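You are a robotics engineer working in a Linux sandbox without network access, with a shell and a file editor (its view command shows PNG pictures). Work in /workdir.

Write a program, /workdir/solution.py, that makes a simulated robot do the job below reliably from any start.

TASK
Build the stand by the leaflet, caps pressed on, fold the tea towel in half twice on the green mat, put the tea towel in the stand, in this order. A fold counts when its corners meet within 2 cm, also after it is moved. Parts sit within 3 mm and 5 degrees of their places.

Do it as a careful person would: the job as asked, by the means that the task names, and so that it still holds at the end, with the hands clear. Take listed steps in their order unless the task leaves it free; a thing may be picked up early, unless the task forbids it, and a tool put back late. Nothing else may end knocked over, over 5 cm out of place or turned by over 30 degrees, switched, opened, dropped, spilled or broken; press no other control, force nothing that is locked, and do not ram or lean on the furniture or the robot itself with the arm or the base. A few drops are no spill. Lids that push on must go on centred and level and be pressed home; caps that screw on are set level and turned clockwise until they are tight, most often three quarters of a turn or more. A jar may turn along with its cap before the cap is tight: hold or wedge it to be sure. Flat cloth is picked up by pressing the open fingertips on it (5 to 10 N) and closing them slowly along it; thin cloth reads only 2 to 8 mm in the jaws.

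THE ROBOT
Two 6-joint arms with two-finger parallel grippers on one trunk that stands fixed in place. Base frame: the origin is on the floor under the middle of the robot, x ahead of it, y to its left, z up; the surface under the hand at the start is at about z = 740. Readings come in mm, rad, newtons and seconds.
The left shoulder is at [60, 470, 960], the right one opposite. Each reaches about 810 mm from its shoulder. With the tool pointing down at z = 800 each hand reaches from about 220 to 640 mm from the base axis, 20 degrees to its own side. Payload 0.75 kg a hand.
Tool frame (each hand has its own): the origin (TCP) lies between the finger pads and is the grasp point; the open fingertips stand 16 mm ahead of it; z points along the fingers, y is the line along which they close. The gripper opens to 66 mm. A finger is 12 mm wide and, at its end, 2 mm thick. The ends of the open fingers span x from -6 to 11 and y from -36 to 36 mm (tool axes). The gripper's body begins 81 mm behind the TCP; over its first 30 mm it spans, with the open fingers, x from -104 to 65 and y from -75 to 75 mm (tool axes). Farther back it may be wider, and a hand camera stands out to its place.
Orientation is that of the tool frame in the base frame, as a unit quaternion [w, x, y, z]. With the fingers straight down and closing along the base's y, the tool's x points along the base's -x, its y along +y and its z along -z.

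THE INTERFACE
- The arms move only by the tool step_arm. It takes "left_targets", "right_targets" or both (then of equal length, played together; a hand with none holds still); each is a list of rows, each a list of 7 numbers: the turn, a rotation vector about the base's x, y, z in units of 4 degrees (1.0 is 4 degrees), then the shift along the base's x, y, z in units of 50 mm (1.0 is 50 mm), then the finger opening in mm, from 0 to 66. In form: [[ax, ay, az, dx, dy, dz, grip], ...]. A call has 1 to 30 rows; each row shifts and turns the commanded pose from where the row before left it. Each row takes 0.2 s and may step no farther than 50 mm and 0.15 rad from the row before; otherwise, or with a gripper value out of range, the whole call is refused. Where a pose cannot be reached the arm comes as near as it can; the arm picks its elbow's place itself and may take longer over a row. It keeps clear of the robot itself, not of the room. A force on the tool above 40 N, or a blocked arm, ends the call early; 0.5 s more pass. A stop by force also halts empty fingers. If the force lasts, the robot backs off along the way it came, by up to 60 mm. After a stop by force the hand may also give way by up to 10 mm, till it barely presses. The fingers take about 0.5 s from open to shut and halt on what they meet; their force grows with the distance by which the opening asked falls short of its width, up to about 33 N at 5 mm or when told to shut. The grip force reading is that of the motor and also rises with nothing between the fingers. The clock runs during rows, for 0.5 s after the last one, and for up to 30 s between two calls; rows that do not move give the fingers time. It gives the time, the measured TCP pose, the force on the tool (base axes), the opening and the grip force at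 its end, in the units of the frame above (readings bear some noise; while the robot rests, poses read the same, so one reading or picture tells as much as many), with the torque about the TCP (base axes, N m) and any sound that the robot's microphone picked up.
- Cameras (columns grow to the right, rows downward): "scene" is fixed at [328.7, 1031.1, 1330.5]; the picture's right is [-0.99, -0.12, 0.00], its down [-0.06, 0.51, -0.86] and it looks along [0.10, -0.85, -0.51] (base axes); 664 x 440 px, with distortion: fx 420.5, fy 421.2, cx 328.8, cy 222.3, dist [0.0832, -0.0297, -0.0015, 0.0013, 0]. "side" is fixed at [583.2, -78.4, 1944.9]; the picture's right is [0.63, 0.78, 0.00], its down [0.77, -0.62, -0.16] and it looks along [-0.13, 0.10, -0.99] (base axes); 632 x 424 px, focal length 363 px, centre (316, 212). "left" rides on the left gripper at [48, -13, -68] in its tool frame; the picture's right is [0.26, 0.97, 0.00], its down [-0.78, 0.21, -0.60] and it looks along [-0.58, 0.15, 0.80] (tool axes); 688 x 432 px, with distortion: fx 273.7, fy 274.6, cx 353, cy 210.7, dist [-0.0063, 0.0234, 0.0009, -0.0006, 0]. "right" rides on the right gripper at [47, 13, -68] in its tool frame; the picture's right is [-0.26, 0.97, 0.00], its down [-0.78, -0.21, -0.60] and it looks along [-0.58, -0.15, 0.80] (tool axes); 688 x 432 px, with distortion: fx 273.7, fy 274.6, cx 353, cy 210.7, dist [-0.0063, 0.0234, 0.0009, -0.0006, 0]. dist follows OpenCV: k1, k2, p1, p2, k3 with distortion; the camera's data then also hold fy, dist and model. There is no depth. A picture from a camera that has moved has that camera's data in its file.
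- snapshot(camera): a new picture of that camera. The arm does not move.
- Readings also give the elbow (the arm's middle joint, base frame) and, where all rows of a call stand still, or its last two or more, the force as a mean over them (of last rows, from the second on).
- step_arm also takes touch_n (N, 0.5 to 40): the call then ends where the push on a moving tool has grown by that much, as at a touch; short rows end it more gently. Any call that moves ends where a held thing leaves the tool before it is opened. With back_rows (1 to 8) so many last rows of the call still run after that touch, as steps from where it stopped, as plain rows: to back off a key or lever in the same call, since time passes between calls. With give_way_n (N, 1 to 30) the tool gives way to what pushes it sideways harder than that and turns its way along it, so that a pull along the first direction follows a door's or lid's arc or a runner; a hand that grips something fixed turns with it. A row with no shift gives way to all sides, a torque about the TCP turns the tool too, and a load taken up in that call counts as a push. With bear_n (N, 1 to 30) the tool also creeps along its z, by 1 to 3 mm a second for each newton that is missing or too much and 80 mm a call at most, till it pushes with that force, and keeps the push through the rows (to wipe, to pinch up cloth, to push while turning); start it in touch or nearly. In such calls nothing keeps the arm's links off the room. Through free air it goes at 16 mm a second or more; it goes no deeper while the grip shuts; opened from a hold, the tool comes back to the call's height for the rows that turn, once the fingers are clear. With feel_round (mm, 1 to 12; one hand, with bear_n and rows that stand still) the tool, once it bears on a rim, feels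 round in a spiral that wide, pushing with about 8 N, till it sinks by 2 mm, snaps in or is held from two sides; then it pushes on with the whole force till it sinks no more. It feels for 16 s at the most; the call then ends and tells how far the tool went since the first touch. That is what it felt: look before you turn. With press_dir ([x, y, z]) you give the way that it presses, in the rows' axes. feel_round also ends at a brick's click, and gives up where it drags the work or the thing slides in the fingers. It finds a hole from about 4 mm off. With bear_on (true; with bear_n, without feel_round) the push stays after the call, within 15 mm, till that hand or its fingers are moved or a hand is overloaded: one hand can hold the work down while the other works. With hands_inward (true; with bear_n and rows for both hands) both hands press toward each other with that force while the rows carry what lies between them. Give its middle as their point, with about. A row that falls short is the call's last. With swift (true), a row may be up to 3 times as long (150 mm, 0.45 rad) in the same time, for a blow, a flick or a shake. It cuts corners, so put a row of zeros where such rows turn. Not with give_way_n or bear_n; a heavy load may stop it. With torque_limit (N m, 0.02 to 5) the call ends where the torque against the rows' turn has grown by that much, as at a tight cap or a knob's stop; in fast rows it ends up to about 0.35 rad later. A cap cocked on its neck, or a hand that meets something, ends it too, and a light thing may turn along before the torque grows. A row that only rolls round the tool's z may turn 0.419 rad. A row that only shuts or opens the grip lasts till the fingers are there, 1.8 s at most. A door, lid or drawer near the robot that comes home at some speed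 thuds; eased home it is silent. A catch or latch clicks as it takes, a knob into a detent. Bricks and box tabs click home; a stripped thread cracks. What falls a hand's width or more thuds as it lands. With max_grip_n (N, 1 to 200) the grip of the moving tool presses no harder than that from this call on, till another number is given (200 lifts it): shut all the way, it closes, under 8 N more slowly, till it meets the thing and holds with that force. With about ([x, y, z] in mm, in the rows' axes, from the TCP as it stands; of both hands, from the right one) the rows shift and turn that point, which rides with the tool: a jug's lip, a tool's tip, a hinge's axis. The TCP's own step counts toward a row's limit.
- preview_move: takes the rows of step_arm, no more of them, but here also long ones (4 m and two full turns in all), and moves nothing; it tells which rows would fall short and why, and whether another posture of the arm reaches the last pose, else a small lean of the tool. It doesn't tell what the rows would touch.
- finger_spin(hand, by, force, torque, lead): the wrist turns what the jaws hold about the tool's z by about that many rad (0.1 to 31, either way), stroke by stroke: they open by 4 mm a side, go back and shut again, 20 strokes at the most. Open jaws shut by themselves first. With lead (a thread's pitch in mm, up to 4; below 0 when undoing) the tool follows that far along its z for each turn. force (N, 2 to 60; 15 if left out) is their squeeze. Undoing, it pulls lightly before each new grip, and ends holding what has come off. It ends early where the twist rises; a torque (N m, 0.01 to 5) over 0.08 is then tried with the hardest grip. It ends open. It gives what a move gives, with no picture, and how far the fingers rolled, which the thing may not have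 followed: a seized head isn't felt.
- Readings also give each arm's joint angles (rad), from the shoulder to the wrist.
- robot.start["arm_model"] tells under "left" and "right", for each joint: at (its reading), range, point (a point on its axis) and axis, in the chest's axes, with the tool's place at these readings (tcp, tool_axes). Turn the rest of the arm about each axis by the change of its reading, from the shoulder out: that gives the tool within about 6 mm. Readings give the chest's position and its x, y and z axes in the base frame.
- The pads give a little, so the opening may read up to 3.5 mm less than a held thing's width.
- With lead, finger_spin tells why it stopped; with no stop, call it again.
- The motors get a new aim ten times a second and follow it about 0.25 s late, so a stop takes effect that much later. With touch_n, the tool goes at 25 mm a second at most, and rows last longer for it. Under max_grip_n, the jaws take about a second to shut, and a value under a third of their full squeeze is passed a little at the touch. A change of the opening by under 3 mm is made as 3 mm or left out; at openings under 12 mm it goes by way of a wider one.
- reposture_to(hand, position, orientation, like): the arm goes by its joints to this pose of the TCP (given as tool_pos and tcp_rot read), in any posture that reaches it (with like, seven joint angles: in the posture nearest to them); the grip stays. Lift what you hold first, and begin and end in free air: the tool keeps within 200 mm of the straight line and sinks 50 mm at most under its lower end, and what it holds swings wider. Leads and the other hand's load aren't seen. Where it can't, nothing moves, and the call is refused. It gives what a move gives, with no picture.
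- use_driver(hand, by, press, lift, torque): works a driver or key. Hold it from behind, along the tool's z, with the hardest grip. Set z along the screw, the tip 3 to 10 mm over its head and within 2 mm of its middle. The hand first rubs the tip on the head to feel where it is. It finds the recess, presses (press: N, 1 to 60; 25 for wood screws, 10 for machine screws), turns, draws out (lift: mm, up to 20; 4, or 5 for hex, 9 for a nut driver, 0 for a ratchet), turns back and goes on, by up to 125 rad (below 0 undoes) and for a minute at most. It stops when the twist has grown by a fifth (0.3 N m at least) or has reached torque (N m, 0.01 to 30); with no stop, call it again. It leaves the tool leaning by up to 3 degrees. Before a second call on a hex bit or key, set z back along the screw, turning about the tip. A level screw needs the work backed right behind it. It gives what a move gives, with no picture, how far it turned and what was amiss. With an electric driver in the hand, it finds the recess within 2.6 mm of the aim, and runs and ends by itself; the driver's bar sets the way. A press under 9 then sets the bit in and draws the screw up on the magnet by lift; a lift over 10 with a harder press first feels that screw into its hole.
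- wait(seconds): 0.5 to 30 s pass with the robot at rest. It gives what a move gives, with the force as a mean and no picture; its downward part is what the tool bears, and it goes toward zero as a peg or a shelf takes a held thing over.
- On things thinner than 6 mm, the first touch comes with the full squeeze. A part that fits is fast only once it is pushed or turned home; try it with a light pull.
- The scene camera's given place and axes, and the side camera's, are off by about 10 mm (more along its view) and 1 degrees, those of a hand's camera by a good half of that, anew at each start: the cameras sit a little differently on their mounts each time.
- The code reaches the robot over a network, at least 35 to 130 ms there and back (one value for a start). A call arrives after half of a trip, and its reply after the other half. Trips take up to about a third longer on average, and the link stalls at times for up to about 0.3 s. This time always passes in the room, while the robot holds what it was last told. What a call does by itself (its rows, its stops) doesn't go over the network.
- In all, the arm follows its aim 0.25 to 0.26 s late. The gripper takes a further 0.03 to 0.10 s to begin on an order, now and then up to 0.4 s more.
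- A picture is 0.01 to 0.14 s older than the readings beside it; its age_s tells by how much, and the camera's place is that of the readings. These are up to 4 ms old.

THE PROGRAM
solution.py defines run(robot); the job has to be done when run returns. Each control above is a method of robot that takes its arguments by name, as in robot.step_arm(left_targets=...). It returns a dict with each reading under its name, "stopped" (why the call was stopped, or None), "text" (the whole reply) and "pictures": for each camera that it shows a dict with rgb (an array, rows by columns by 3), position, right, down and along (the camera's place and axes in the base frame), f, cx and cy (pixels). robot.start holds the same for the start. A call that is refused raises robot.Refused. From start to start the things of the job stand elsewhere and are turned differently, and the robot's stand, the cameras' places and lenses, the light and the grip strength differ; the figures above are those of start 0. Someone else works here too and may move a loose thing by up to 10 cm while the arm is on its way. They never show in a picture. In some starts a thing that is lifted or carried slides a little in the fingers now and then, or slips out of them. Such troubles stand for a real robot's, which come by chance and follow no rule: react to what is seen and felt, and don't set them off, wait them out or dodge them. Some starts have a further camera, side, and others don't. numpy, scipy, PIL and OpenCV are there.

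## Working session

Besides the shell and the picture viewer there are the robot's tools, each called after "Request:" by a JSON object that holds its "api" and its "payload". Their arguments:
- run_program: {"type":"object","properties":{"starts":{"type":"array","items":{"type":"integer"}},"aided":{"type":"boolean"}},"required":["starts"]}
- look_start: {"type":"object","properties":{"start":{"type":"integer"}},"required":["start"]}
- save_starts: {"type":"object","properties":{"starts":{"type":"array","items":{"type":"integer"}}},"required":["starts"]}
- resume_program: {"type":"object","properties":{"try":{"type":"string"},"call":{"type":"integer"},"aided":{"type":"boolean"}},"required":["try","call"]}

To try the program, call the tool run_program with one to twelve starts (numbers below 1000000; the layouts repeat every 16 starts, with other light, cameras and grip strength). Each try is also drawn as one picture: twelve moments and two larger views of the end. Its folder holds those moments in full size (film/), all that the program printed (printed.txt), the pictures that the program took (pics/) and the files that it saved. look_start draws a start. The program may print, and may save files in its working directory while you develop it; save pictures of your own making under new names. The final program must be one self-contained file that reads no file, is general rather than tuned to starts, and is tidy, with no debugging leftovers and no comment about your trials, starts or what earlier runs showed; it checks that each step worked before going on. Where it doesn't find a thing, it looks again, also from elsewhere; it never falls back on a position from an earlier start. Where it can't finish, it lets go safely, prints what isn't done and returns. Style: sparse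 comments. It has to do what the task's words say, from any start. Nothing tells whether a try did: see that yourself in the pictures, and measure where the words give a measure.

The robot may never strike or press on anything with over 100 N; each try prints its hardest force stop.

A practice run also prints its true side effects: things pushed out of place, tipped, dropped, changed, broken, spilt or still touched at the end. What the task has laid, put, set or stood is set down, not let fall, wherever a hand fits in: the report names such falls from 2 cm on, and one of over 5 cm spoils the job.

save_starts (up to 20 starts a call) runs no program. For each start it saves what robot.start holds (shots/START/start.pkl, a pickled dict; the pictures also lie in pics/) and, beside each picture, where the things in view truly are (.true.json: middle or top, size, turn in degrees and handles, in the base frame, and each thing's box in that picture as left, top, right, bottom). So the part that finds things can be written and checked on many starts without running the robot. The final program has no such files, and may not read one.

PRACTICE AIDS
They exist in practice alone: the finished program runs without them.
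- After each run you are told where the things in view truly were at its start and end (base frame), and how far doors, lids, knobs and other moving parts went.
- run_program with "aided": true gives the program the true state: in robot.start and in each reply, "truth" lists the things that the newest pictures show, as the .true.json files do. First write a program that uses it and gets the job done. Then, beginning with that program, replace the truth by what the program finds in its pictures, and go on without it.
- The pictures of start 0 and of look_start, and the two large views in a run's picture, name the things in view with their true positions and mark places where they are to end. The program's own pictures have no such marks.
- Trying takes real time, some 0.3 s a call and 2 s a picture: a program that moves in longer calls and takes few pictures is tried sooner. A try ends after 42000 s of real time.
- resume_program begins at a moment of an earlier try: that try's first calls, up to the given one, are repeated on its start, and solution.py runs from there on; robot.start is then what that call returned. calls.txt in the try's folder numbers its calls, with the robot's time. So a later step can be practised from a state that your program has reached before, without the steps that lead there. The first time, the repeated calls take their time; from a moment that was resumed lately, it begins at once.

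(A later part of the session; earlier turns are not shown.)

Request:
{"api": "resume_program", "payload": {"try": "084_start2", "call": 130, "aided": true}}

```text
start 2: the program ran to its end; ended at 240 s after 19 calls; force stops 0; side effects: tea towel is still touched; picture: runs/089_start2/film.png
truly, at the start (base frame, mm): stand middle [503.0, -452.0, 779.0], turned -92.0 degrees; long slat middle [317.0, 219.0, 754.0], turned 80.0 degrees; long slat middle [376.0, 346.0, 754.0], turned -91.0 degrees; long slat middle [419.0, 346.0, 754.0], turned -91.0 degrees; long slat middle [462.0, 345.0, 754.0], turned -91.0 degrees; short slat middle [505.0, 384.0, 754.0], turned -91.0 degrees; short slat middle [548.0, 384.0, 754.0], turned -91.0 degrees; short slat middle [628.0, 419.0, 754.0], turned -96.0 degrees; short slat middle [716.0, 313.0, 745.0], turned 92.0 degrees; price board middle [503.0, -452.0, 778.0], turned -92.0 degrees; dowel cap middle [547.0, 194.0, 758.0], turned 164.0 degrees; dowel cap middle [609.0, 207.0, 758.0], turned 115.0 degrees; tea towel middle [490.0, -91.0, 741.0], its own corners [[287.0, 60.0, 741.0], [418.0, -320.0, 741.0], [683.0, -240.0, 745.0], [553.0, 140.0, 741.0]], 100% lying open; green mat top [485.0, -70.0, 740.0], turned -90.0 degrees; stand top [503.0, -452.0, 752.0], turned -92.0 degrees; slat board middle [483.0, 345.0, 744.0], turned -91.0 degrees
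truly, at the end (base frame, mm): stand middle [503.0, -452.0, 779.0], turned -92.0 degrees; long slat middle [317.0, 219.0, 754.0], turned 80.0 degrees; long slat middle [376.0, 346.0, 754.0], turned -91.0 degrees; long slat middle [419.0, 346.0, 754.0], turned -91.0 degrees; long slat middle [462.0, 345.0, 754.0], turned -91.0 degrees; short slat middle [505.0, 384.0, 754.0], turned -91.0 degrees; short slat middle [548.0, 384.0, 754.0], turned -91.0 degrees; short slat middle [628.0, 419.0, 754.0], turned -96.0 degrees; short slat middle [716.0, 313.0, 745.0], turned 92.0 degrees; price board middle [503.0, -452.0, 778.0], turned -92.0 degrees; dowel cap middle [547.0, 194.0, 758.0], turned 164.0 degrees; dowel cap middle [609.0, 207.0, 758.0], turned 115.0 degrees; tea towel middle [409.0, -160.0, 772.0], its own corners [[476.0, -9.0, 741.0], [453.0, -213.0, 846.0], [461.0, -210.0, 857.0], [478.0, -15.0, 742.0]], 31% lying open; green mat top [485.0, -70.0, 740.0], turned -90.0 degrees; stand top [503.0, -452.0, 752.0], turned -92.0 degrees; stand leaflet middle [743.0, -75.0, 873.0], turned -100.0 degrees
```

Request:
{"api": "resume_program", "payload": {"try": "088_start0", "call": 131, "aided": true}}

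```text
start 0: the program ran to its end; ended at 216 s after 8 calls; force stops 0; side effects: none; picture: runs/090_start0/film.png
truly, at the start (base frame, mm): stand middle [499.0, -344.0, 779.0], turned -98.0 degrees; long slat middle [328.0, 432.0, 754.0], turned -87.0 degrees; long slat middle [371.0, 435.0, 754.0], turned -87.0 degrees; long slat middle [414.0, 437.0, 754.0], turned -87.0 degrees; long slat middle [457.0, 440.0, 754.0], turned -87.0 degrees; short slat middle [497.0, 482.0, 754.0], turned -87.0 degrees; short slat middle [540.0, 484.0, 754.0], turned -87.0 degrees; short slat middle [583.0, 486.0, 754.0], turned -87.0 degrees; short slat middle [628.0, 520.0, 754.0], turned 86.0 degrees; price board middle [499.0, -344.0, 778.0], turned -98.0 degrees; dowel cap middle [514.0, 295.0, 758.0], turned -160.0 degrees; dowel cap middle [628.0, 310.0, 758.0], turned -46.0 degrees; tea towel middle [433.0, 32.0, 741.0], its own corners [[327.0, 261.0, 741.0], [262.0, -134.0, 733.0], [532.0, -190.0, 741.0], [599.0, 205.0, 741.0]], 100% lying open; green mat top [485.0, 30.0, 740.0], turned -90.0 degrees; stand top [499.0, -344.0, 752.0], turned -98.0 degrees
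truly, at the end (base frame, mm): stand middle [499.0, -344.0, 779.0], turned -98.0 degrees; long slat middle [328.0, 432.0, 754.0], turned -87.0 degrees; long slat middle [371.0, 435.0, 754.0], turned -87.0 degrees; long slat middle [414.0, 437.0, 754.0], turned -87.0 degrees; long slat middle [457.0, 440.0, 754.0], turned -87.0 degrees; short slat middle [497.0, 482.0, 754.0], turned -87.0 degrees; short slat middle [540.0, 484.0, 754.0], turned -87.0 degrees; short slat middle [583.0, 486.0, 754.0], turned -87.0 degrees; short slat middle [628.0, 520.0, 754.0], turned 86.0 degrees; price board middle [499.0, -344.0, 778.0], turned -98.0 degrees; dowel cap middle [514.0, 295.0, 758.0], turned -160.0 degrees; dowel cap middle [628.0, 310.0, 758.0], turned -46.0 degrees; tea towel middle [389.0, 11.0, 745.0], its own corners [[422.0, 214.0, 741.0], [454.0, -179.0, 741.0], [457.0, -177.0, 742.0], [419.0, 215.0, 743.0]], 46% lying open; green mat top [485.0, 30.0, 740.0], turned -90.0 degrees; stand top [499.0, -344.0, 752.0], turned -98.0 degrees; slat board middle [478.0, 441.0, 744.0], turned -87.0 degrees
```

```bash
cd /workdir && ls runs | tail -4; cat runs/089_start2/log.txt | tail -30; echo ------; cat runs/090_start0/log.txt | tail -30
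```

```text
088_start7
088_start9
089_start2
090_start0
   shot 134 right end t 215.6 [ 401.16 -235.65  895.  ]
END right [ 472.84 -248.26  741.  ] [ 333.81 -249.27  741.  ] 139.03 -89.59 0.59
PEEK 135 end [[473,157,741],[468,-244,741],[473,-244,742],[475,151,742]] gaps [2,-6,1] [5,0,1]
SCOOP [  8.8   -5.3   -8.2   23.6    0.71 -14.46   0.79]
PEEK 141 scooped [[474,150,741],[451,-241,741],[450,-229,780],[475,144,742]] gaps [1,-6,1] [-1,12,39]
   shot 145 left end t 239.0 [386.23 -35.08 892.87]
END left [340.12 -13.71 741.  ] [478.6   -8.24 741.  ] 138.58 -267.73 0.42
PEEK 146 end [[476,-9,741],[453,-213,846],[461,-210,857],[478,-15,742]] gaps [2,-6,1] [8,3,11]
   shot 148 left end t 240.2 [386.33 -35.18 892.97]
END left [342.71 -11.31 741.  ] [478.6   -8.24 741.  ] 135.92 -268.7 0.41
PEEK 149 end [[476,-9,741],[453,-213,846],[461,-210,857],[478,-15,742]] gaps [2,-6,1] [8,3,11]
Traceback (most recent call last):
  File "solution.py", line 1963, in run
    job.fold_across(); checkpoint(job, 'fold2')
    ~~~~~~~~~~~~~~~^^
  File "solution.py", line 1832, in fold_across
    far, half = self.measure_end(other, far)
                ~~~~~~~~~~~~~~~~^^^^^^^^^^^^
  File "solution.py", line 1796, in measure_end
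    raise Trouble('an end of the towel is not where it was')
<run_path>.Trouble: an end of the towel is not where it was

------
   shot 135 left end t 214.7 [358.   190.36 895.59]
END left [309.08 159.66 741.  ] [423.39 214.61 741.  ] 126.82 -244.33 0.35
PEEK 136 end [[422,214,741],[454,-179,741],[457,-177,742],[419,215,743]] gaps [-3,1,2] [3,2,1]
   shot 138 left end t 215.7 [357.98 190.35 895.67]
END left [309.66 160.96 741.  ] [423.39 214.61 741.  ] 125.75 -244.74 0.36
PEEK 139 end [[422,214,741],[454,-179,741],[457,-177,742],[419,215,743]] gaps [-3,1,2] [3,2,1]
Traceback (most recent call last):
  File "solution.py", line 1963, in run
    job.fold_across(); checkpoint(job, 'fold2')
    ~~~~~~~~~~~~~~~^^
  File "solution.py", line 1821, in fold_across
    near, half = self.measure_end(arm, self.strip @ frame([0, side * TOWEL[1], 0], rz(side * np.pi / 2)))
                 ~~~~~~~~~~~~~~~~^^^^^^^^^^^^^^^^^^^^^^^^^^^^^^^^^^^^^^^^^^^^^^^^^^^^^^^^^^^^^^^^^^^^^^^^
  File "solution.py", line 1796, in measure_end
    raise Trouble('an end of the towel is not where it was')
<run_path>.Trouble: an end of the towel is not where it was
```

```bash
cd /workdir/dev && cat t41.py; sed -n '/^class ClothView/,$p' ../src/e_find.py; python3 t41.py 089_start2 130 150 && cp ../view/a.png ../view/b.png; python3 t41.py 090_start0 130 150; python3 - <<'E'
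from PIL import Image
a=Image.open('/workdir/view/b.png'); b=Image.open('/workdir/view/a.png')
print(a.size,b.size)
E
```

```text
from lib import *
S=shots(sys.argv[1]); a,b=int(sys.argv[2]),int(sys.argv[3])
Q=[s for s in S if a<=s.n<=b and (len(sys.argv)<5 or s.tag in sys.argv[4].split(','))]
print([(s.tag,s.n) for s in Q])
grid([s.rgb for s in Q[:9]],labels=[s.tag+str(s.n) for s in Q],cols=3 if len(Q)>4 else 2,scale=0.7 if len(Q)>4 else 1)
class ClothView:
    """Tells cloth from what it lies on in some pictures. Poses of cloth are level."""

    def __init__(self, shots, mat):
        self.shots, self.mat = shots, mat

    def merits(self, chart):
        colours = chart.colours(self.shots, CLOTH)
        cloth = np.isin(colours, (PALE, RED)) | on_mat(chart, self.mat, 6) & np.isin(colours, (WOOD, DARK))
        return np.select([cloth, colours == UNSEEN], [1, 0], -1).astype(np.float32)

    def whole(self, half):
        """The rectangle of cloth with these half sizes, x pointing away from the robot, and how well it fits."""
        chart = Chart((150, -480), (780, 460), 3.0)
        pose, share = best_rectangle(chart, self.merits(chart), *half, 24, 2.0)
        return raised(pose, CLOTH), share

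    def corner(self, guess, side, legs, reach, turns=12):
        """The corner near guess, where the edge that x points out of meets the one on the given side, and how clear it is.

        legs are the lengths of the two edges to go by.
        """
        size = max(legs) + 1.5 * reach + 10
        chart, peaks = Chart(guess[:2, 3] - size, guess[:2, 3] + size, 1.0), []
        merits = self.merits(chart)
        x, y = np.meshgrid(*[np.arange(-leg - reach - 6, reach + 7) for leg in legs[::-1]], indexing='ij')
        spots, near = np.stack([x + 0.5, side * (y + 0.5), 0 * x], -1), np.maximum(np.abs(x), np.abs(y)) <= reach
        for turn in rad(np.arange(-turns, turns + 1, 1.5)):
            pose = guess @ frame(axes=rz(turn))
            seen = lookup(merits, chart.cells(apply(pose, spots - [0.5, side * 0.5, 0])), cv2.INTER_NEAREST)
            shares = []
            for axis, leg in enumerate(legs):
                steps = np.mean([(np.roll(seen, k, axis) > 0) & (np.roll(seen, -1 - k, axis) < 0) for k in range(5)], axis=0)
                total = np.cumsum(steps, 1 - axis)
                shares.append((total - np.roll(total, leg, 1 - axis)) / leg)
            merit = np.sqrt(np.maximum(shares[0] * shares[1], 0)) * near
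            peaks.append((merit.max(), pose @ frame(spots.reshape(-1, 3)[merit.argmax()])))
        share, pose = max(peaks, key=lambda peak: peak[0])
        return pose, share
[('end', 134), ('end', 145), ('end', 148)]
[('end', 135), ('end', 138)]
(1376, 864) (1376, 432)
```

View /workdir/view/b.png

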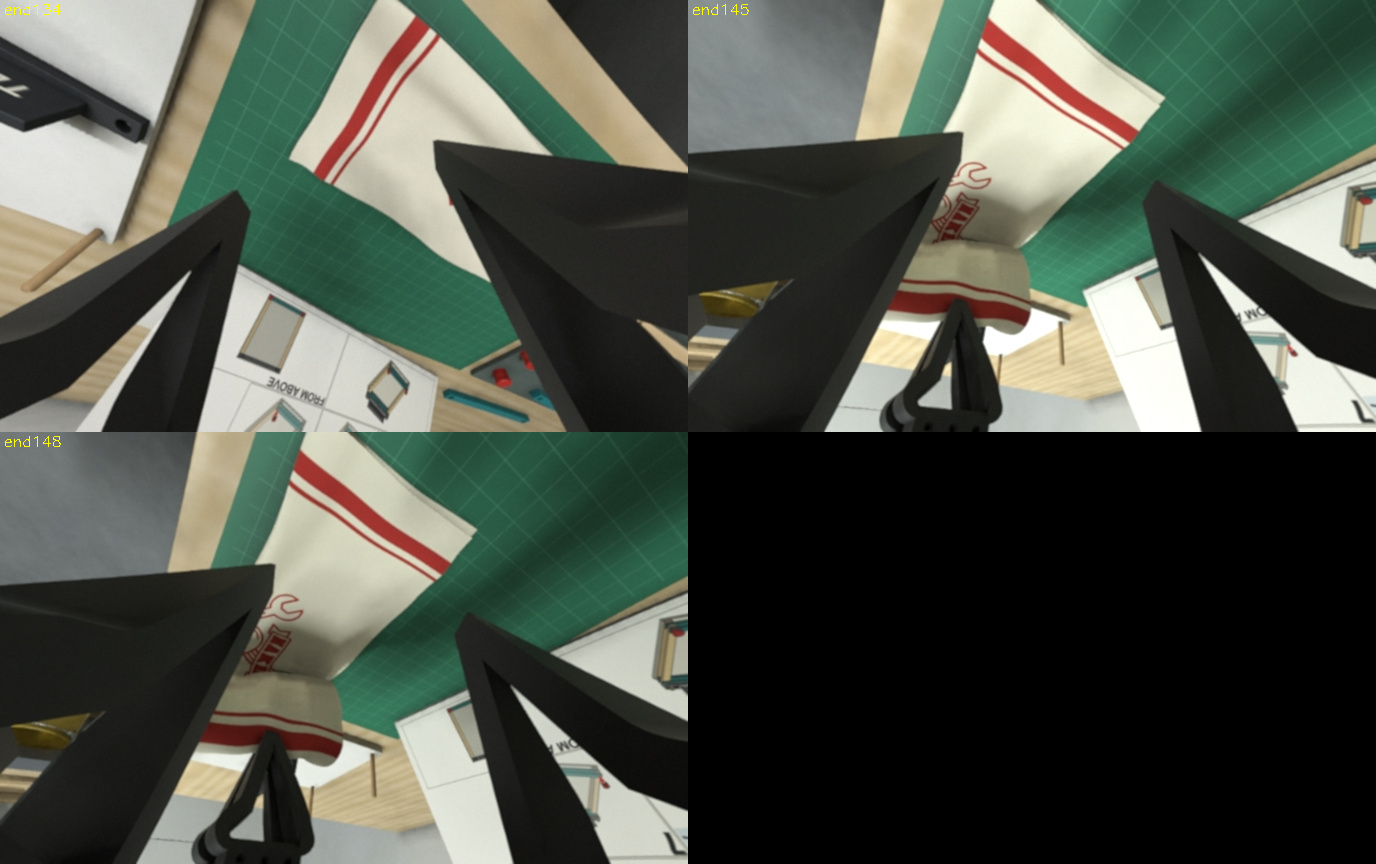

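View /workdir/view/a.png

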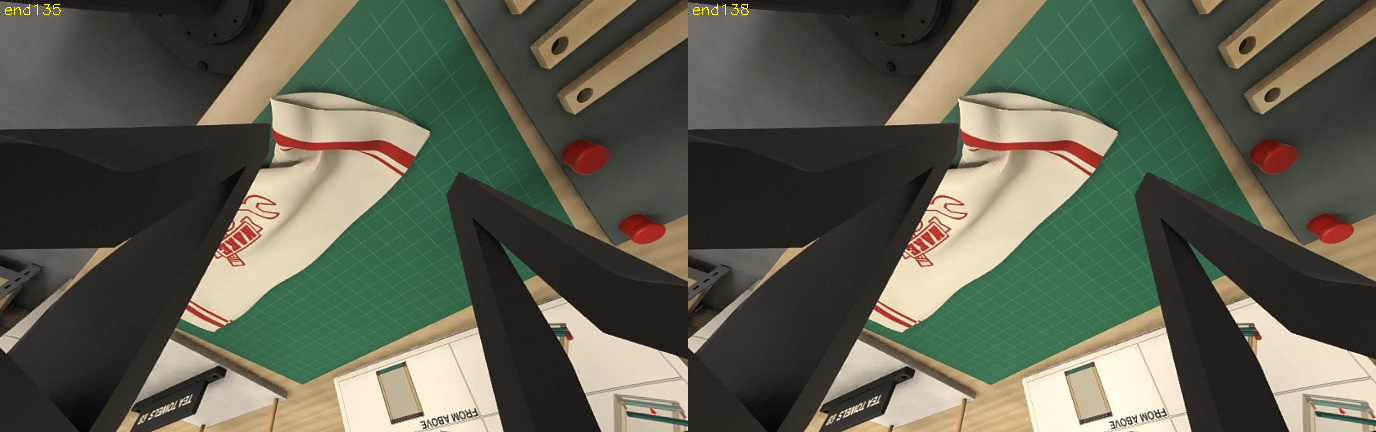

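```bash
cd /workdir/dev; ./lg.sh "PEEK|TOWEL|CORNER|PINCH|span|FAR|slide|released" 088_start0 | head -50; cat t30.py
```

```text
== 088_start0
TOWEL [435.  30. 741.] -12.0 0.88 home [442.    13.67 741.  ]
PEEK 61 towel [[327,261,741],[262,-134,733],[532,-190,741],[599,205,741]] gaps [272,-56,0] [270,-56,8]
   slide [ 2.78  7.05 -0.11] [-14.11   1.46  -0.89] 296.07
TOWEL [438.  21. 741.] -2.0 0.89 home [442.    13.67 741.  ]
PEEK 85 towel [[301,233,741],[291,-167,741],[563,-181,741],[573,219,741]] gaps [272,-14,0] [272,-14,0]
CORNER left [575.31 216.83 741.  ] 4.0 0.93
PINCH left 7.5 2.9 [-7.9  6.3  7.6] [5.92 6.76 5.81]
CORNER right [ 572.09 -176.34  741.  ] -5.0 0.95
PINCH right 17.5 2.5 [-5.  -5.7  6.5] [ 5.39 -6.23  5.  ]
span 301.75 2.9 2.5
PEEK 113 hang [[501,215,772],[523,-179,772],[573,-149,996],[572,163,1001]] gaps [71,-52,229] [50,30,224]
PEEK 118 edge [[422,214,741],[454,-183,741],[436,-139,777],[432,170,781]] gaps [10,-44,40] [-18,44,36]
FAR edge [ 429.95  207.58  457.56 -185.32] [0.64 0.93] lower [ 7.95 -6.42  3.56 -2.32] top [ -2.05  37.58  21.56 -46.32]
PEEK 122 edge [[421,214,741],[454,-183,741],[450,-147,762],[423,175,767]] gaps [2,-39,26] [-4,36,21]
FAR edge [ 427.53  208.73  458.39 -184.89] [0.67 0.94] lower [ 6.53 -5.27  4.39 -1.89] top [  4.53  33.73   8.39 -37.89]
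released [440.21   8.69] 4.48 [ -1.32 -11.99   3.94] [-3.26 11.6   3.  ]
PEEK 127 laid1 [[422,214,741],[454,-179,741],[457,-177,742],[419,215,743]] gaps [-3,1,2] [3,2,1]
   slide [-7.86 12.74  0.52] [-0.84 -2.05  0.84] 305.47
PEEK 139 turned [[411,225,741],[637,-28,741],[637,-25,742],[407,229,742]] gaps [-4,4,1] [0,3,1]
PEEK 142 end [[411,225,741],[637,-28,741],[637,-25,742],[407,229,742]] gaps [-4,4,1] [0,3,1]
PEEK 143 before [[411,225,741],[637,-28,741],[637,-25,742],[407,229,742]] gaps [-4,4,1] [0,3,1]
   STOP stopped in row 15 (right hand): the held thing left the tool; the commanded pose is now the measured one []
PEEK 158 scooped [[411,226,741],[637,-28,741],[637,-25,742],[420,216,748]] gaps [9,-10,7] [0,3,1]
    raise Trouble(f'the {arm.name} hand missed the towel')
<run_path>.Trouble: the right hand missed the towel
from lib import *
# scene peeks cropped round the mat: RUN tags(comma; or -skip) [zoom] [dx,dy] [hand shot tags]
r=sys.argv[1]; tags=sys.argv[2].lstrip('-').split(','); neg=sys.argv[2].startswith('-')
z=float(sys.argv[3]) if len(sys.argv)>3 else 1.25
dx,dy=eval(sys.argv[4]) if len(sys.argv)>4 else (0,0)
P,L=peeks(r); g=P[0].astype(int); m=(g[...,1]>1.3*g[...,0])&(g[...,1]>1.15*g[...,2])&(g[...,1]>40); y,x=np.median(np.argwhere(m),0).astype(int)
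w,h=int(187/z),int(140/z)
x=int(np.clip(x+dx,w,P[0].shape[1]-w)); y=int(np.clip(y+dy-35,h,P[0].shape[0]-h))
ims=[cv2.resize(p[y-h:y+h,x-w:x+w],(375,280),interpolation=cv2.INTER_CUBIC) for p,l in zip(P,L) if (l in tags)!=neg]; lab=[l for l in L if (l in tags)!=neg]
for s in shots(r,tint=False):
    if len(sys.argv)>5 and s.tag in sys.argv[5].split(','): ims.append(s.rgb[:280,165:540]); lab.append(s.tag+' '+s.arm.name)
grid(ims,cols=4,labels=lab)
```

```bash
cd /workdir/dev && python3 t30.py 088_start0 towel,hang,edge,laid1,turned 1.5 "(0,0)" edge
```

```text
(no output)
```

View /workdir/view/a.png

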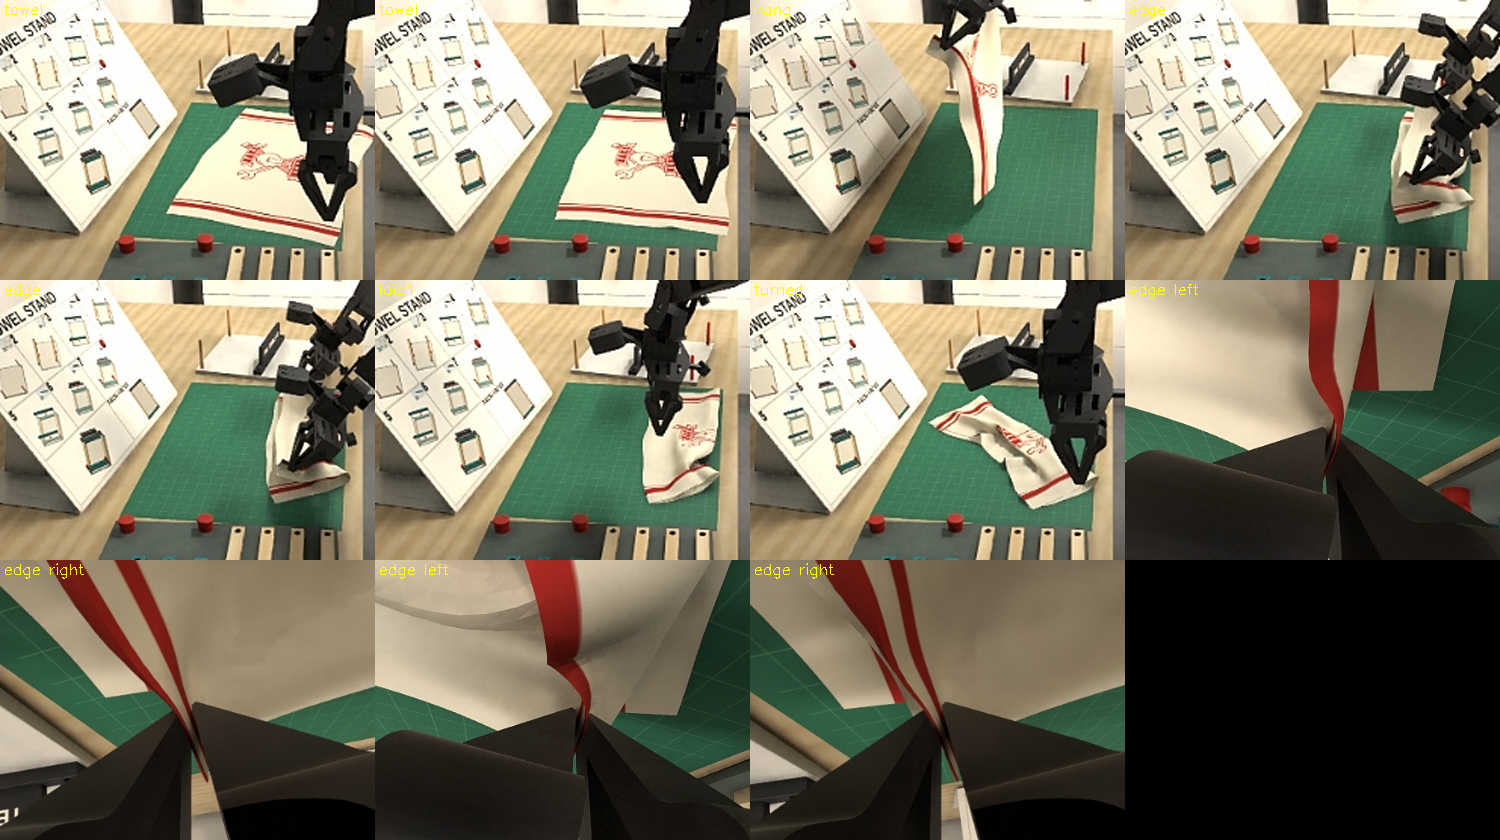

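```bash
cd /workdir && cat src/f_hand.py src/i_run.py dev/devtools.py
```

```text
# ---------------------------------------------------------------- looking, taking and setting down

CAMERA_TURN = rad(14.5)
CLEAR = TABLE + 145


def leaned(arm, pose, pivot=None, margin=0.1):
    """The pose, leaned away from the shoulder about pivot just enough to be in reach."""
    pivot = pose[:3, 3] if pivot is None else pivot
    axis = toward(arm.natural_heading(pivot) - np.pi / 2)
    for angle in rad(np.arange(0, 60, 2.0)):
        option = frame(pivot, spin(axis * angle)) @ shifted(pose, -pivot)
        if arm.margin(option) > margin or arm.ik(option)[4] < JOINT_LOW[4] + margin:
            return option
    return pose


def view_pose(arm, target, heading, distance, slant=9.0, tilt=0.0):
    """The camera faces heading and sees target slant degrees below its picture's top, tilt degrees off the vertical."""
    pose = tool_pose(target, heading - arm.side * CAMERA_TURN)
    sight = rz(heading) @ ry(np.pi - rad(slant)) @ UP
    pose = shifted(pose, -distance * sight - pose[:3, :3] @ arm.mount[:3, 3])
    pose = frame(target, spin(toward(heading - np.pi / 2) * rad(tilt - slant))) @ shifted(pose, -target)
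    return leaned(arm, pose, target, 0.15)


def tip_pose(point, heading, pitch=0.0):
    """The tool with the lowest corner of its fingertips at point."""
    pose = tool_pose(point, heading, pitch)
    return shifted(pose, -pose[:3, :3] @ [8 * np.tanh(pitch * 8), 0, TIP])


def least_pitch(arm, point, heading, margin=0.12):
    for pitch in rad(np.arange(0, 41, 2.5)):
        if arm.margin(tip_pose(point, heading, pitch)) > margin:
            break
    return pitch


def handy(arm, point, heading):
    """heading or its opposite, whichever suits the wrist; it is biased toward the middle of the table."""
    best = arm.natural_heading(point) - 0.25 * arm.side
    return best + wrap(heading - best, np.pi)


class Hands(Rig):
    """Moves that serve every kind of part."""

    def travel(self, arm, *poses, height=CLEAR, opening=None):
        """Goes to the first pose over the given height, and on through the others."""
        start, end = arm.goal, poses[0]
        over = [leaned(arm, raised(pose, height - pose[2, 3]), margin=0.0) for pose in (start, end) if pose[2, 3] < height - 1]
        if opening is not None and start[2, 3] < height - 1:
            self.move(arm, over.pop(0))
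        arm.grip = arm.grip if opening is None else opening
        self.move(arm, *over, *poses)

    def rest(self, arm):
        self.travel(arm, tool_pose(arm.shoulder + [280, 0, 20], 0))

    def look(self, arm, target, heading, distance, slant=9.0, tilt=9.0, tag=''):
        self.travel(arm, view_pose(arm, target, heading, distance, slant, tilt), opening=OPEN if arm.grip else None)
        return self.shoot(arm, tag)

    def grasp(self, arm, pose, opening):
        """Comes down along the fingers and shuts them; returns the width held."""
        back = -pose[:3, 2]
        self.travel(arm, shifted(pose, 45 * back), shifted(pose, 22 * back), opening=opening)
        self.settle(arm, within=2.5, tries=2)
        self.lower(arm, pose)
        arm.taken = pose
        return self.jaws(arm, 0)

    def lower(self, arm, pose):
        """Comes down to pose, the last of the way by the readings."""
        self.move(arm, raised(pose, 5), speed=50)
        for _ in range(2):
            left = arm.pose[2, 3] - pose[2, 3]
            if left > 1.2:
                self.sink(arm, [raised(arm.goal, -min(left - 0.3, 7))], arm.aim - arm.reading_for(arm.goal), 4.0)

    def let_go(self, arm, by=14.0):
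        self.jaws(arm, min(arm.opening + by, OPEN))
        arm.taken = None
        self.move(arm, leaned(arm, shifted(arm.goal, -30 * arm.goal[:3, 2]), margin=0.0), speed=100)

    def free_hands(self):
        """Puts back what the hands hold and takes them out of the way."""
        for arm in sorted(self.arms, key=lambda arm: arm.taken is not None):
            if arm.taken is not None and self.jaws(arm, 0) > 4:
                self.travel(arm, raised(arm.taken, 20))
                self.lower(arm, arm.taken)
            if arm.grip < 1:
                self.let_go(arm)
            self.rest(arm)

    def sink(self, arm, poses, bias, step):
        """Goes through poses in short rows, with the offset of the aim that home_in has found."""
        rows = []
        for a, b in zip([arm.goal] + poses, poses):
            count = int(norm((b - a)[:3, 3]) / step) + 1
            rows += [arm.reading_for(blend(a, b, (k + 1) / count)) + bias for k in range(count)]
        arm.goal = poses[-1]
        return self.send({arm: rows + rows[-1:]})

    def press(self, arm, forces, floor):
        """Pushes straight down with each force in turn, following what gives way until the tool is down to floor."""
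        bias = arm.aim - arm.reading_for(arm.goal)
        for force in forces:
            arm.goal = frame(at_height(arm.goal[:3, 3], arm.pose[2, 3]), arm.goal[:3, :3])
            if arm.goal[2, 3] < floor:
                break
            q = arm.reading_for(arm.goal)
            aim = q + bias + GIVE * arm.torques(q, -force * UP)
            stopped = self.send({arm: [(arm.aim + aim) / 2, aim, aim]})
            say('   press', force, (arm.pose - arm.goal)[:3, 3], deg(turn_of(arm.pose @ inverse(arm.goal))), arm.force)  #dev
            if stopped:
                break

    def drag(self, arm, start, end, heading):
        """Presses the open fingertips on a spot and pulls it along."""
        pitch = max(least_pitch(arm, spot, heading) for spot in (start, end))
        start, end = tip_pose(start, heading, pitch), tip_pose(end, heading, pitch)
        self.travel(arm, raised(start, 40), raised(start, 12), opening=OPEN)
        self.settle(arm, within=2)
        self.move(arm, raised(start, -3), speed=30)
        self.move_together({arm: [raised(end, -3)]}, speed=40, pressing=True)
        self.move(arm, raised(end, 50), speed=100)


# ---------------------------------------------------------------- the whole job

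class Job(Folder):
    def steps(self):
        steps = [('calibrating the hands', self.prepare), ('making room', self.make_room), ('clearing the base', self.park_board)]
        steps += [(f'part {count + 1} of the stand', functools.partial(self.add, count)) for count in range(len(LEAFLET))]
        steps += [(f'cap {count + 1}', functools.partial(self.add_cap, seat)) for count, seat in enumerate(CAP_SEATS)]
        return steps + [('the first fold', self.fold_lengthwise), ('the second fold', self.fold_across), ('stowing the towel', self.stow)]

    def make_room(self):
        self.survey_stand()
        self.square_towel(22)
        self.free_hands()

    def attempt(self, step):
        """Runs a step; returns what went wrong, if anything did."""
        try:
            step()
        except (Trouble, self.robot.Refused) as trouble:
            say('TROUBLE', self.calls, trouble, '|', *[f.name for f in traceback.extract_tb(trouble.__traceback__)[1:]]); peek(self, 'trouble')  #dev
            return trouble
        return None

    def work(self, steps):
        for done, (name, step) in enumerate(steps):
            for self.troubled in (False, True, True, True):
                trouble = self.attempt(step)
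                if trouble is None:
                    break
                self.slats, self.caps = [], []
                self.attempt(self.free_hands)
            else:
                print(f'Stopped at {name}: {trouble}. Not done: {", ".join(name for name, _ in steps[done:])}.')
                return
            checkpoint(self, name)  #dev


def run(robot):
    job = Job(robot)
    job.work(job.steps())
def watch(rig, arm, target, heading, distance, tilt):
    rig.travel(arm, view_pose(arm, target, heading, distance, 10, tilt), opening=66)
    rig.watcher = arm.name

def peek(rig, tag, cams=('scene',)):
    cams = ([rig.watcher] if getattr(rig, 'watcher', None) else []) + list(cams)
    for c in cams:
        r = rig.robot.snapshot(camera=c); rig.calls += 1
        keep('peek', tag, c, packed(r['pictures'][c]['rgb']))
    rig.truth = r.get('truth')
    for t in rig.truth or []:
        if t['name'] == 'tea towel':
            c = np.array(t['own_corners'])
            f = lambda v: str(np.round(v).astype(int).tolist()).replace(' ', '')
            say('PEEK', rig.calls, tag, f(c), 'gaps', f(c[3] - c[0]), f(c[2] - c[1]), *(['second', f(c[0] - c[1]), f(c[3] - c[2]), 'worst', round(max(norm(a - b) for a in c for b in c))] if norm(c[0] - c[1]) < 100 else []))
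            return np.array(t['own_corners'])

def run_number():
    import os
    return int(os.path.basename(os.getcwd()).split('_')[0])

def start_number():
    import os
    return int(os.path.basename(os.getcwd()).split('start')[1].split('_')[0])

def checkpoint(job, tag):
    state = {k: v for k, v in vars(job).items() if k not in ('robot', 'reply', 'left', 'right', 'arms', 'built', 'slats', 'truth')}
    state.update(built=len(job.built), left=vars(job.left), right=vars(job.right))
    pickle.dump(state, open(f'state_{job.calls}.pkl', 'wb')); say('CHECKPOINT', tag, job.calls, 't', job.clock)

def restored(cls, robot, run, call):
    class R:
        start = pickle.load(open(f'/workdir/shots/{start_number() % 16}/start.pkl', 'rb'))
    job = cls(R); job.robot = robot
    state = pickle.load(open(f'/workdir/runs/{run:03d}_start{start_number()}/state_{call}.pkl', 'rb'))
    for arm in job.arms: vars(arm).update(state.pop(arm.name))
    vars(job).update(state); job.built = LEAFLET[:job.built]
    return job
```

```bash
cd /workdir && cat src/b_arm.py; cat src/a_geom.py | grep -E "^def |^[A-Z_]+ =|\"\"\""
```

```text
# ---------------------------------------------------------------- arms

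UPPER_ARM, FOREARM, HAND = np.array([59.6, 0.0, 300.0]), 300.0, 199.8
TIP = 16.0
OPEN = 66.0
SIDEWAYS = [0, 3, 5]
JOINT_LOW = np.array([-2.0, -1.6, 0.45, -2.6, 0.15, -2.9])
JOINT_HIGH = np.array([2.0, 1.17, 2.95, 2.6, 2.1, 2.9])
FRICTION, LOAD_FRICTION = rad([0.33, 0.1, 0.38, 0.15, 0.1, 0.2]), rad([0, 0.08, 0, 0, 0, 0])
SAG = rad([0.0, 0.13, 0.085, 0.0, 0.0, 0.0])
GIVE = rad([0.25, 0.25, 0.25, 0.8, 0.6, 0.8])


class Arm:
    """Kinematics, calibration and friction state of one arm."""

    def __init__(self, name, start):
        self.name = name
        self.side = 1 if name == 'left' else -1
        self.shoulder = np.array(start['arm_model'][name]['point'][1]) + start['chest position']
        self.errors = np.zeros(16)
        self.tint = np.ones(3, np.float32)
        self.grip, self.taken = OPEN, None
        self.update(start)
        self.aim, self.steps = self.read.copy(), 0
        self.slack = np.zeros(6)
        self.goal = self.pose
        self.mount = inverse(self.fk(self.read)) @ camera_pose(start['pictures'][name])

    def update(self, reply):
        w, x, y, z = reply[self.name + '_tcp_rot']
        axes = Rotation.from_quat([x, y, z, w]).as_matrix()
        self.read = self.ik(frame(reply[self.name + '_tool_pos'], axes))
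        self.opening = reply[self.name + '_grip_width']
        self.force = np.array(reply[self.name + '_contact_force'])

    def fk(self, q):
        upper = rz(q[0]) @ ry(q[1])
        fore = upper @ ry(q[2])
        axes = fore @ rz(q[3]) @ ry(q[4]) @ rz(q[5])
        return frame(self.shoulder + upper @ UPPER_ARM + FOREARM * fore[:, 2] + HAND * axes[:, 2], axes)

    def ik(self, pose):
        wrist = pose[:3, 3] - HAND * pose[:3, 2] - self.shoulder
        upper, crook = norm(UPPER_ARM), np.arctan2(UPPER_ARM[0], UPPER_ARM[2])
        bend = np.arccos(np.clip((wrist @ wrist - upper ** 2 - FOREARM ** 2) / (2 * upper * FOREARM), -1, 1))
        waist = bearing(wrist)
        lift = (np.arctan2(norm(wrist[:2]), wrist[2]) - crook
                - np.arctan2(FOREARM * np.sin(bend), upper + FOREARM * np.cos(bend)))
        rest = (rz(waist) @ ry(lift + bend + crook)).T @ pose[:3, :3]
        return np.array([waist, lift, bend + crook, bearing(rest[:, 2]),
                         np.arccos(np.clip(rest[2, 2], -1, 1)), np.arctan2(rest[2, 1], -rest[2, 0])])

    def margin(self, pose):
        """How far the nearest joint is from its limit at this pose; below zero it is out of reach."""
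        q = self.ik(pose)
        return min((q - JOINT_LOW).min(), (JOINT_HIGH - q).min())

    @staticmethod
    def load(q):
        """Rough gravity torque on each joint, N m."""
        fore = ry(q[1] + q[2])
        hand = fore @ rz(q[3]) @ ry(q[4])
        lever = np.cross(hand[:, 2], -0.7 * UP)
        elbow = lever[1] + 4.1 * fore[0, 2]
        shoulder = elbow + 0.024 * (ry(q[1]) @ UPPER_ARM)[0]
        return np.array([0.0, shoulder, elbow, lever @ fore[:, 2], lever @ hand[:, 1], 0.0])

    def offsets(self, q, errors=None):
        errors = self.errors if errors is None else errors
        flex = np.r_[0, errors[12:16], 0] * (self.load(q) - [0, 8, 4, 0, 0, 0])
        return rad(errors[:6] + flex)

    def true_camera(self, q, errors=None):
        errors = self.errors if errors is None else errors
        mount = frame(self.mount[:3, 3] + errors[6:9], spin(rad(errors[9:12])) @ self.mount[:3, :3])
        return self.fk(q + self.offsets(q, errors)) @ mount

    @property
    def pose(self):
        return self.fk(self.read + self.offsets(self.read))

    def reading_for(self, pose):
        q = self.ik(pose)
        return q - self.offsets(q)

    def lag(self, q, slack):
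        """How far the joints rest from their aim after moving in the directions slack (-1 to 1)."""
        load = self.load(q)
        return SAG * load - slack * (FRICTION + LOAD_FRICTION * np.abs(load))

    def torques(self, q, force):
        """The joint torques, in N m, with which the fingertips exert a force."""
        tip = apply(self.fk(q), TIP * UP)
        return np.array([(apply(self.fk(q + 1e-3 * joint), TIP * UP) - tip) @ force for joint in np.eye(6)])

    def natural_heading(self, point):
        return bearing(point - self.shoulder)


def camera_pose(picture):
    axes = np.array([picture['right'], picture['down'], picture['along']], float).T
    return frame(picture['position'], Rotation.from_matrix(axes).as_matrix())


class Rig:
    """Moves the arms to true poses and takes pictures."""

    def __init__(self, robot):
        self.robot = robot
        self.left, self.right = Arm('left', robot.start), Arm('right', robot.start)
        self.arms = (self.left, self.right)
        self.clock = 0.0  #dev
        self.calls = 0  #dev
        self.truth = robot.start.get('truth')  #dev

    def note(self, reply):
        for arm in self.arms:
            arm.update(reply)
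        self.clock = reply['clock']  #dev
        self.calls += 1  #dev
        self.reply = reply  #dev
        for line in reply['text'].split('\n'):  #dev
            if 'sound' in line.lower() or 'heard' in line.lower(): say('   SOUND', self.calls, line)  #dev
        return reply

    def aim_at(self, arm, q):
        """Gives the arm an absolute aim: steps let its aim drift, and after a stop it is not known."""
        aim = arm.fk(q)
        x, y, z, w = Rotation.from_matrix(aim[:3, :3]).as_quat()
        self.note(self.robot.reposture_to(hand=arm.name, position=aim[:3, 3].tolist(), orientation=[w, x, y, z]))
        arm.aim, arm.steps = q, 0

    def resync(self, arm, pose):
        q = arm.reading_for(pose)
        arm.goal, arm.slack = pose, np.clip((q - arm.read) / rad(0.3), -1, 1)
        self.aim_at(arm, q - arm.lag(q, arm.slack))

    def send(self, aims, grips=None, **options):
        """Plays joint aims, {arm: [q, ...]}, ramping to any new grips; returns why it was stopped, if it was."""
        count, first = len(next(iter(aims.values()))), 0
        widths = {arm: np.linspace(arm.grip, (grips or {}).get(arm, arm.grip), count + 1)[1:] for arm in aims}
        while first < count:
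            rows, part = {}, slice(first, first + 30)
            for arm, path in aims.items():
                poses = [arm.fk(q) for q in [arm.aim] + path[part]]
                rows[arm.name + '_targets'] = [
                    [*(deg(turn_of(b @ inverse(a))) / 4).tolist(), *((b - a)[:3, 3] / 50).tolist(), float(width)]
                    for a, b, width in zip(poses, poses[1:], widths[arm][part])]
                arm.aim, arm.grip, arm.steps = path[part][-1], widths[arm][part][-1], arm.steps + 1
            reply = self.note(self.robot.step_arm(**rows, **options))
            keep('step', self.calls, [(a.name, a.aim.copy(), a.read.copy(), a.force, np.array(reply[a.name + '_moment']), reply.get(a.name + '_mean force'), a.slack.copy()) for a in aims])  #dev
            stopped = reply['stopped'] or ('out of reach' if 'out of reach' in reply['text'] else None)
            if stopped: say('   STOP', stopped, [l for l in reply['text'].split('\n') if 'reach' in l])  #dev
            slip = re.search(r'row (\d+).*left the tool', stopped or '')
            if slip and grips:
                # Cloth that shifts between moving jaws counts as lost.
                first += int(slip[1])
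                for arm in aims:
                    arm.grip = widths[arm][first - 1]
                    self.aim_at(arm, aims[arm][first - 1])
            elif stopped:
                for arm in aims:
                    self.resync(arm, arm.pose)
                return stopped
            else:
                first += 30
        return None

    @staticmethod
    def eased(paths, speed):
        """The places on the paths, counted in poses, of rows that ease in and out."""
        spans = np.max([[max(norm((b - a)[:3, 3]), 270 * norm(turn_of(b @ inverse(a))), 1e-3)
                         for a, b in zip(path, path[1:])] for path in paths], axis=0)
        marks, steps = np.r_[0, np.cumsum(spans)], []
        while sum(steps) < marks[-1]:
            steps.insert(0, min(0.2 * speed, 6.0 * 2 ** min(len(steps), 4)))
        if len(steps) > 3:
            steps = [steps[0] / 2] + steps
        return np.interp(np.cumsum(steps) / sum(steps) * marks[-1], marks, np.arange(len(marks)))

    def follow(self, paths, speed=180.0, pressing=False, push=None, **options):
        """Moves along {arm: [pose, ...]} together, at no speed a row to each pose.

        push is {arm: the force to exert, one for all poses or one for each}.
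        """
        paths = {arm: [arm.goal] + path for arm, path in paths.items()}
        count = len(next(iter(paths.values())))
        places = self.eased(paths.values(), speed) if speed else range(1, count)
        aims, slacks = {}, {}
        for arm, path in paths.items():
            aims[arm] = []
            last, slack = arm.reading_for(path[0]), arm.slack
            for place in places:
                k = min(int(place), count - 2)
                pose = blend(path[k], path[k + 1], place - k)
                q = arm.reading_for(pose)
                if arm.margin(pose) < min(-0.06, arm.margin(path[0]) - 0.01) or abs(q[5] - last[5]) > 1:
                    raise Trouble(f'the {arm.name} arm cannot reach {pose[:3, 3].round()}')
                torque = arm.torques(q, np.resize(push[arm], (count - 1, 3))[min(int(np.ceil(place)), count - 1) - 1]) if push else np.zeros(6)
                slack = np.clip(slack + (q - last) / rad(0.1), -1, 1)
                slack[1:3] = np.where(np.abs(torque) > 0.3, np.sign(torque), slack)[1:3]
                if pressing:
                    slack[1] = max(slack[1], 0.3)
                last = q
                aims[arm].append(q + GIVE * torque - arm.lag(q, slack))
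            slacks[arm] = slack
        aims = self.within_limits(aims)
        for arm, path in paths.items():
            arm.goal, arm.slack = path[-1], slacks[arm]
        return self.send(aims, **options)

    @staticmethod
    def within_limits(aims):
        """Splits the rows that would step too far."""
        out = {arm: [] for arm in aims}
        for row in zip(*aims.values()):
            lasts = [out[arm][-1] if out[arm] else arm.aim for arm in aims]
            pairs = [(arm.fk(a), arm.fk(b)) for arm, a, b in zip(aims, lasts, row)]
            parts = int(max(max(norm((b - a)[:3, 3]) / 47, norm(turn_of(b @ inverse(a))) / 0.143) for a, b in pairs)) + 1
            for arm, a, b in zip(aims, lasts, row):
                out[arm] += [a + (b - a) * (k + 1) / parts for k in range(parts)]
        return out

    def move(self, arm, *poses, speed=180.0):
        """A free move; a wide turn of the wrist goes the way that its joint allows."""
        if arm.steps > 10 and arm.goal[2, 3] > TABLE + 120:
            with contextlib.suppress(self.robot.Refused):
                self.aim_at(arm, arm.aim)
        path = [arm.goal]
        for pose in poses:
            start, roll = path[-1], (arm.ik(path[-1])[5], arm.ik(pose)[5])
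            if abs(roll[1] - roll[0]) > 1.5:
                for share in (0.25, 0.5, 0.75):
                    fingers = unit(start[:3, 2] + share * (pose[:3, 2] - start[:3, 2]))
                    axes = spin(np.cross(start[:3, 2], fingers)) @ start[:3, :3]
                    q = arm.ik(frame(blend(start, pose, share)[:3, 3], axes))
                    path.append(arm.fk(np.r_[q[:5], roll[0] + share * (roll[1] - roll[0])]))
            path.append(pose)
        self.move_together({arm: path[1:]}, speed)

    def move_together(self, paths, speed=180.0, **options):
        stopped = self.follow(paths, speed, **options)
        if stopped:
            raise Trouble(f'a move was stopped: {stopped}')

    def settle(self, *arms, within=1.0, tries=5):
        """Works off what friction left of the way to the goal."""
        for _ in range(tries):
            aims = {}
            for arm in arms:
                miss = arm.goal @ inverse(arm.pose)
                if max(norm((arm.goal - arm.pose)[:3, 3]), 130 * norm(turn_of(miss))) < within:
                    continue
                q = arm.reading_for(arm.goal)
                due = np.abs(q - arm.read) > within * rad([0.055, 0.055, 0.08, 0.15, 0.15, 0.2])
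                way = np.sign(q - arm.read)
                onward = due & (way * arm.slack > 0.99)
                arm.slack = np.where(due, way, arm.slack)
                aim = np.where(onward, arm.aim + q - arm.read, np.where(due, q - arm.lag(q, 0.85 * arm.slack), arm.aim))
                aims[arm] = [(arm.aim + aim) / 2, aim]
            if not aims or self.send(aims):
                break
            say('      settle', *[np.r_[(a.goal - a.pose)[:3, 3], deg(turn_of(a.goal @ inverse(a.pose)))] for a in aims])  #dev

    def home_in(self, arm, pose, within=0.35, tries=14):
        """Comes down onto pose again and again, each time with only the joints that are still off."""
        want = arm.reading_for(pose)
        out, radius = toward(want[0]), norm((pose[:3, 3] - arm.shoulder)[:2])
        away = rad([0.6, -1.2, -1.3, 0.8, 2.5, 1.0])
        lag, back = arm.lag(want, -np.sign(away)), arm.lag(want, np.sign(away))
        moving, count, still = np.ones(6, bool), np.zeros(6), arm.aim
        for attempt in range(tries):
            rows = [want + away - back] * 2 + [want + share * away - lag for share in (0.5, 0.15, 0)]
            if self.send({arm: [np.where(moving, row, still) for row in rows]}):
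                raise Trouble('the hand was stopped above the stand')
            count += moving
            lag += moving * (arm.read - arm.aim - lag) / np.minimum(count, 3)
            still = arm.aim.copy()
            still[SIDEWAYS] = (arm.read - (lag + back) / 2)[SIDEWAYS]
            miss, turn = apply(pose, TIP * UP) - apply(arm.pose, TIP * UP), turn_of(pose @ inverse(arm.pose))[2]
            allowed = within * (1 + 0.08 * attempt)
            swing = miss @ np.cross(UP, out)
            moving[0] = abs(swing) > allowed
            moving[[1, 2, 4]] = abs(miss @ out) > 1.3 * allowed or abs(miss[2]) > 2
            want[0] = arm.read[0] + moving[0] * swing / radius
            twist = turn - (want[0] - arm.read[0])
            moving[3], moving[5] = False, 130 * abs(twist) > allowed
            want[5] = arm.read[5] - twist
            say('      home', np.array([miss @ out, swing, miss[2], deg(turn)]), moving.astype(int))  #dev
            if not moving.any():
                break
        arm.goal, arm.slack = arm.pose, -np.sign(away)
        arm.slack[SIDEWAYS] = 0
        return still - arm.read

    def jaws(self, arm, opening, rows=1, **options):
        arm.grip = opening
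        self.send({arm: [arm.aim] * rows}, **options)
        return arm.opening

    def shoot(self, arm, tag=''):
        reply = self.robot.snapshot(camera=arm.name)
        picture = reply['pictures'][arm.name]
        self.truth = reply.get('truth')  #dev
        shot = Shot(picture, arm)
        say('   shot', self.calls + 1, arm.name, tag, 't', self.clock, arm.pose[:3, 3])  #dev
        self.calls += 1  #dev
        keep('shot', self.calls, tag, arm.name, {**picture, 'rgb': packed(picture['rgb']), 'tint': arm.tint}, arm.errors.copy(), arm.mount, arm.opening, self.truth)  #dev
        return shot
"""Builds the tea towel stand, folds the towel twice and lays it in the stand.
"""
LOG = open('log.txt', 'w') if __name__ != 'sol' else None  #dev
KEPT = []  #dev
def say(*a):  #dev
def packed(rgb):  #dev
def keep(*a):  #dev
TABLE = 740.0
UP = np.array([0.0, 0.0, 1.0])
    """A step that did not work."""
def rx(a):
def ry(a):
def rz(a):
def spin(vector):
def turn_of(matrix):
def frame(position=(0, 0, 0), axes=np.eye(3)):
def inverse(pose):
def apply(pose, points):
def shifted(pose, by):
def raised(pose, by):
def blend(a, b, share):
def unit(vector):
def wrap(angle, period=2 * np.pi):
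def bearing(vector):
def toward(angle):
def at_height(point, z):
def tool_pose(position, heading, pitch=0.0, roll=0.0):
    """Fingers down; the hand camera looks along heading, and pitch leans the fingers that way."""
def heading_of(pose):
```

```bash
cd /workdir && python3 - <<'E'
exec(open('dev/ed.py').read())
sub('src/h_towel.py',("""            spot = apply(guess, [-15, 0, 0])
            view = self.cloth([self.look(arm, spot, arm.natural_heading(spot), 230, 13, 12, 'end')])""",
"""            spot = apply(guess, [-15, 0, 0])
            view = self.cloth([self.look(arm, spot, arm.natural_heading(spot), 280, 14, 12, 'end')])"""),
("""                return frame((first + second) / 2, rz(bearing(first - second) - np.pi / 2)), norm(first - second) / 2
""","""                return frame((first + second) / 2, rz(bearing(first - second) - np.pi / 2)), norm(first - second) / 2
            guess = frame((first + second) / 2, guess[:3, :3])
"""))
E
python3 dev/build.py dev/devtools.py dev/e43.py
```

```text
(no output)
```

Request:
{"api": "resume_program", "payload": {"try": "084_start2", "call": 130, "aided": true}}

```text
start 2: the program ran to its end; ended at 273 s after 42 calls; force stops 0; side effects: tea towel is still touched; picture: runs/091_start2/film.png
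truly, at the start (base frame, mm): stand middle [503.0, -452.0, 779.0], turned -92.0 degrees; long slat middle [317.0, 219.0, 754.0], turned 80.0 degrees; long slat middle [376.0, 346.0, 754.0], turned -91.0 degrees; long slat middle [419.0, 346.0, 754.0], turned -91.0 degrees; long slat middle [462.0, 345.0, 754.0], turned -91.0 degrees; short slat middle [505.0, 384.0, 754.0], turned -91.0 degrees; short slat middle [548.0, 384.0, 754.0], turned -91.0 degrees; short slat middle [628.0, 419.0, 754.0], turned -96.0 degrees; short slat middle [716.0, 313.0, 745.0], turned 92.0 degrees; price board middle [503.0, -452.0, 778.0], turned -92.0 degrees; dowel cap middle [547.0, 194.0, 758.0], turned 164.0 degrees; dowel cap middle [609.0, 207.0, 758.0], turned 115.0 degrees; tea towel middle [490.0, -91.0, 741.0], its own corners [[287.0, 60.0, 741.0], [418.0, -320.0, 741.0], [683.0, -240.0, 745.0], [553.0, 140.0, 741.0]], 100% lying open; green mat top [485.0, -70.0, 740.0], turned -90.0 degrees; stand top [503.0, -452.0, 752.0], turned -92.0 degrees; slat board middle [483.0, 345.0, 744.0], turned -91.0 degrees
truly, at the end (base frame, mm): stand middle [503.0, -452.0, 779.0], turned -92.0 degrees; long slat middle [317.0, 219.0, 754.0], turned 80.0 degrees; long slat middle [376.0, 346.0, 754.0], turned -91.0 degrees; long slat middle [419.0, 346.0, 754.0], turned -91.0 degrees; long slat middle [462.0, 345.0, 754.0], turned -91.0 degrees; short slat middle [505.0, 384.0, 754.0], turned -91.0 degrees; short slat middle [548.0, 384.0, 754.0], turned -91.0 degrees; short slat middle [628.0, 419.0, 754.0], turned -96.0 degrees; short slat middle [716.0, 313.0, 745.0], turned 92.0 degrees; price board middle [503.0, -452.0, 778.0], turned -92.0 degrees; dowel cap middle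 [547.0, 194.0, 758.0], turned 164.0 degrees; dowel cap middle [609.0, 207.0, 758.0], turned 115.0 degrees; tea towel middle [447.0, -63.0, 746.0], its own corners [[503.0, 48.0, 741.0], [510.0, 12.0, 762.0], [503.0, 31.0, 754.0], [507.0, 38.0, 743.0]], 27% lying open; green mat top [485.0, -70.0, 740.0], turned -90.0 degrees; stand top [503.0, -452.0, 752.0], turned -92.0 degrees; slat board middle [483.0, 345.0, 744.0], turned -91.0 degrees
```

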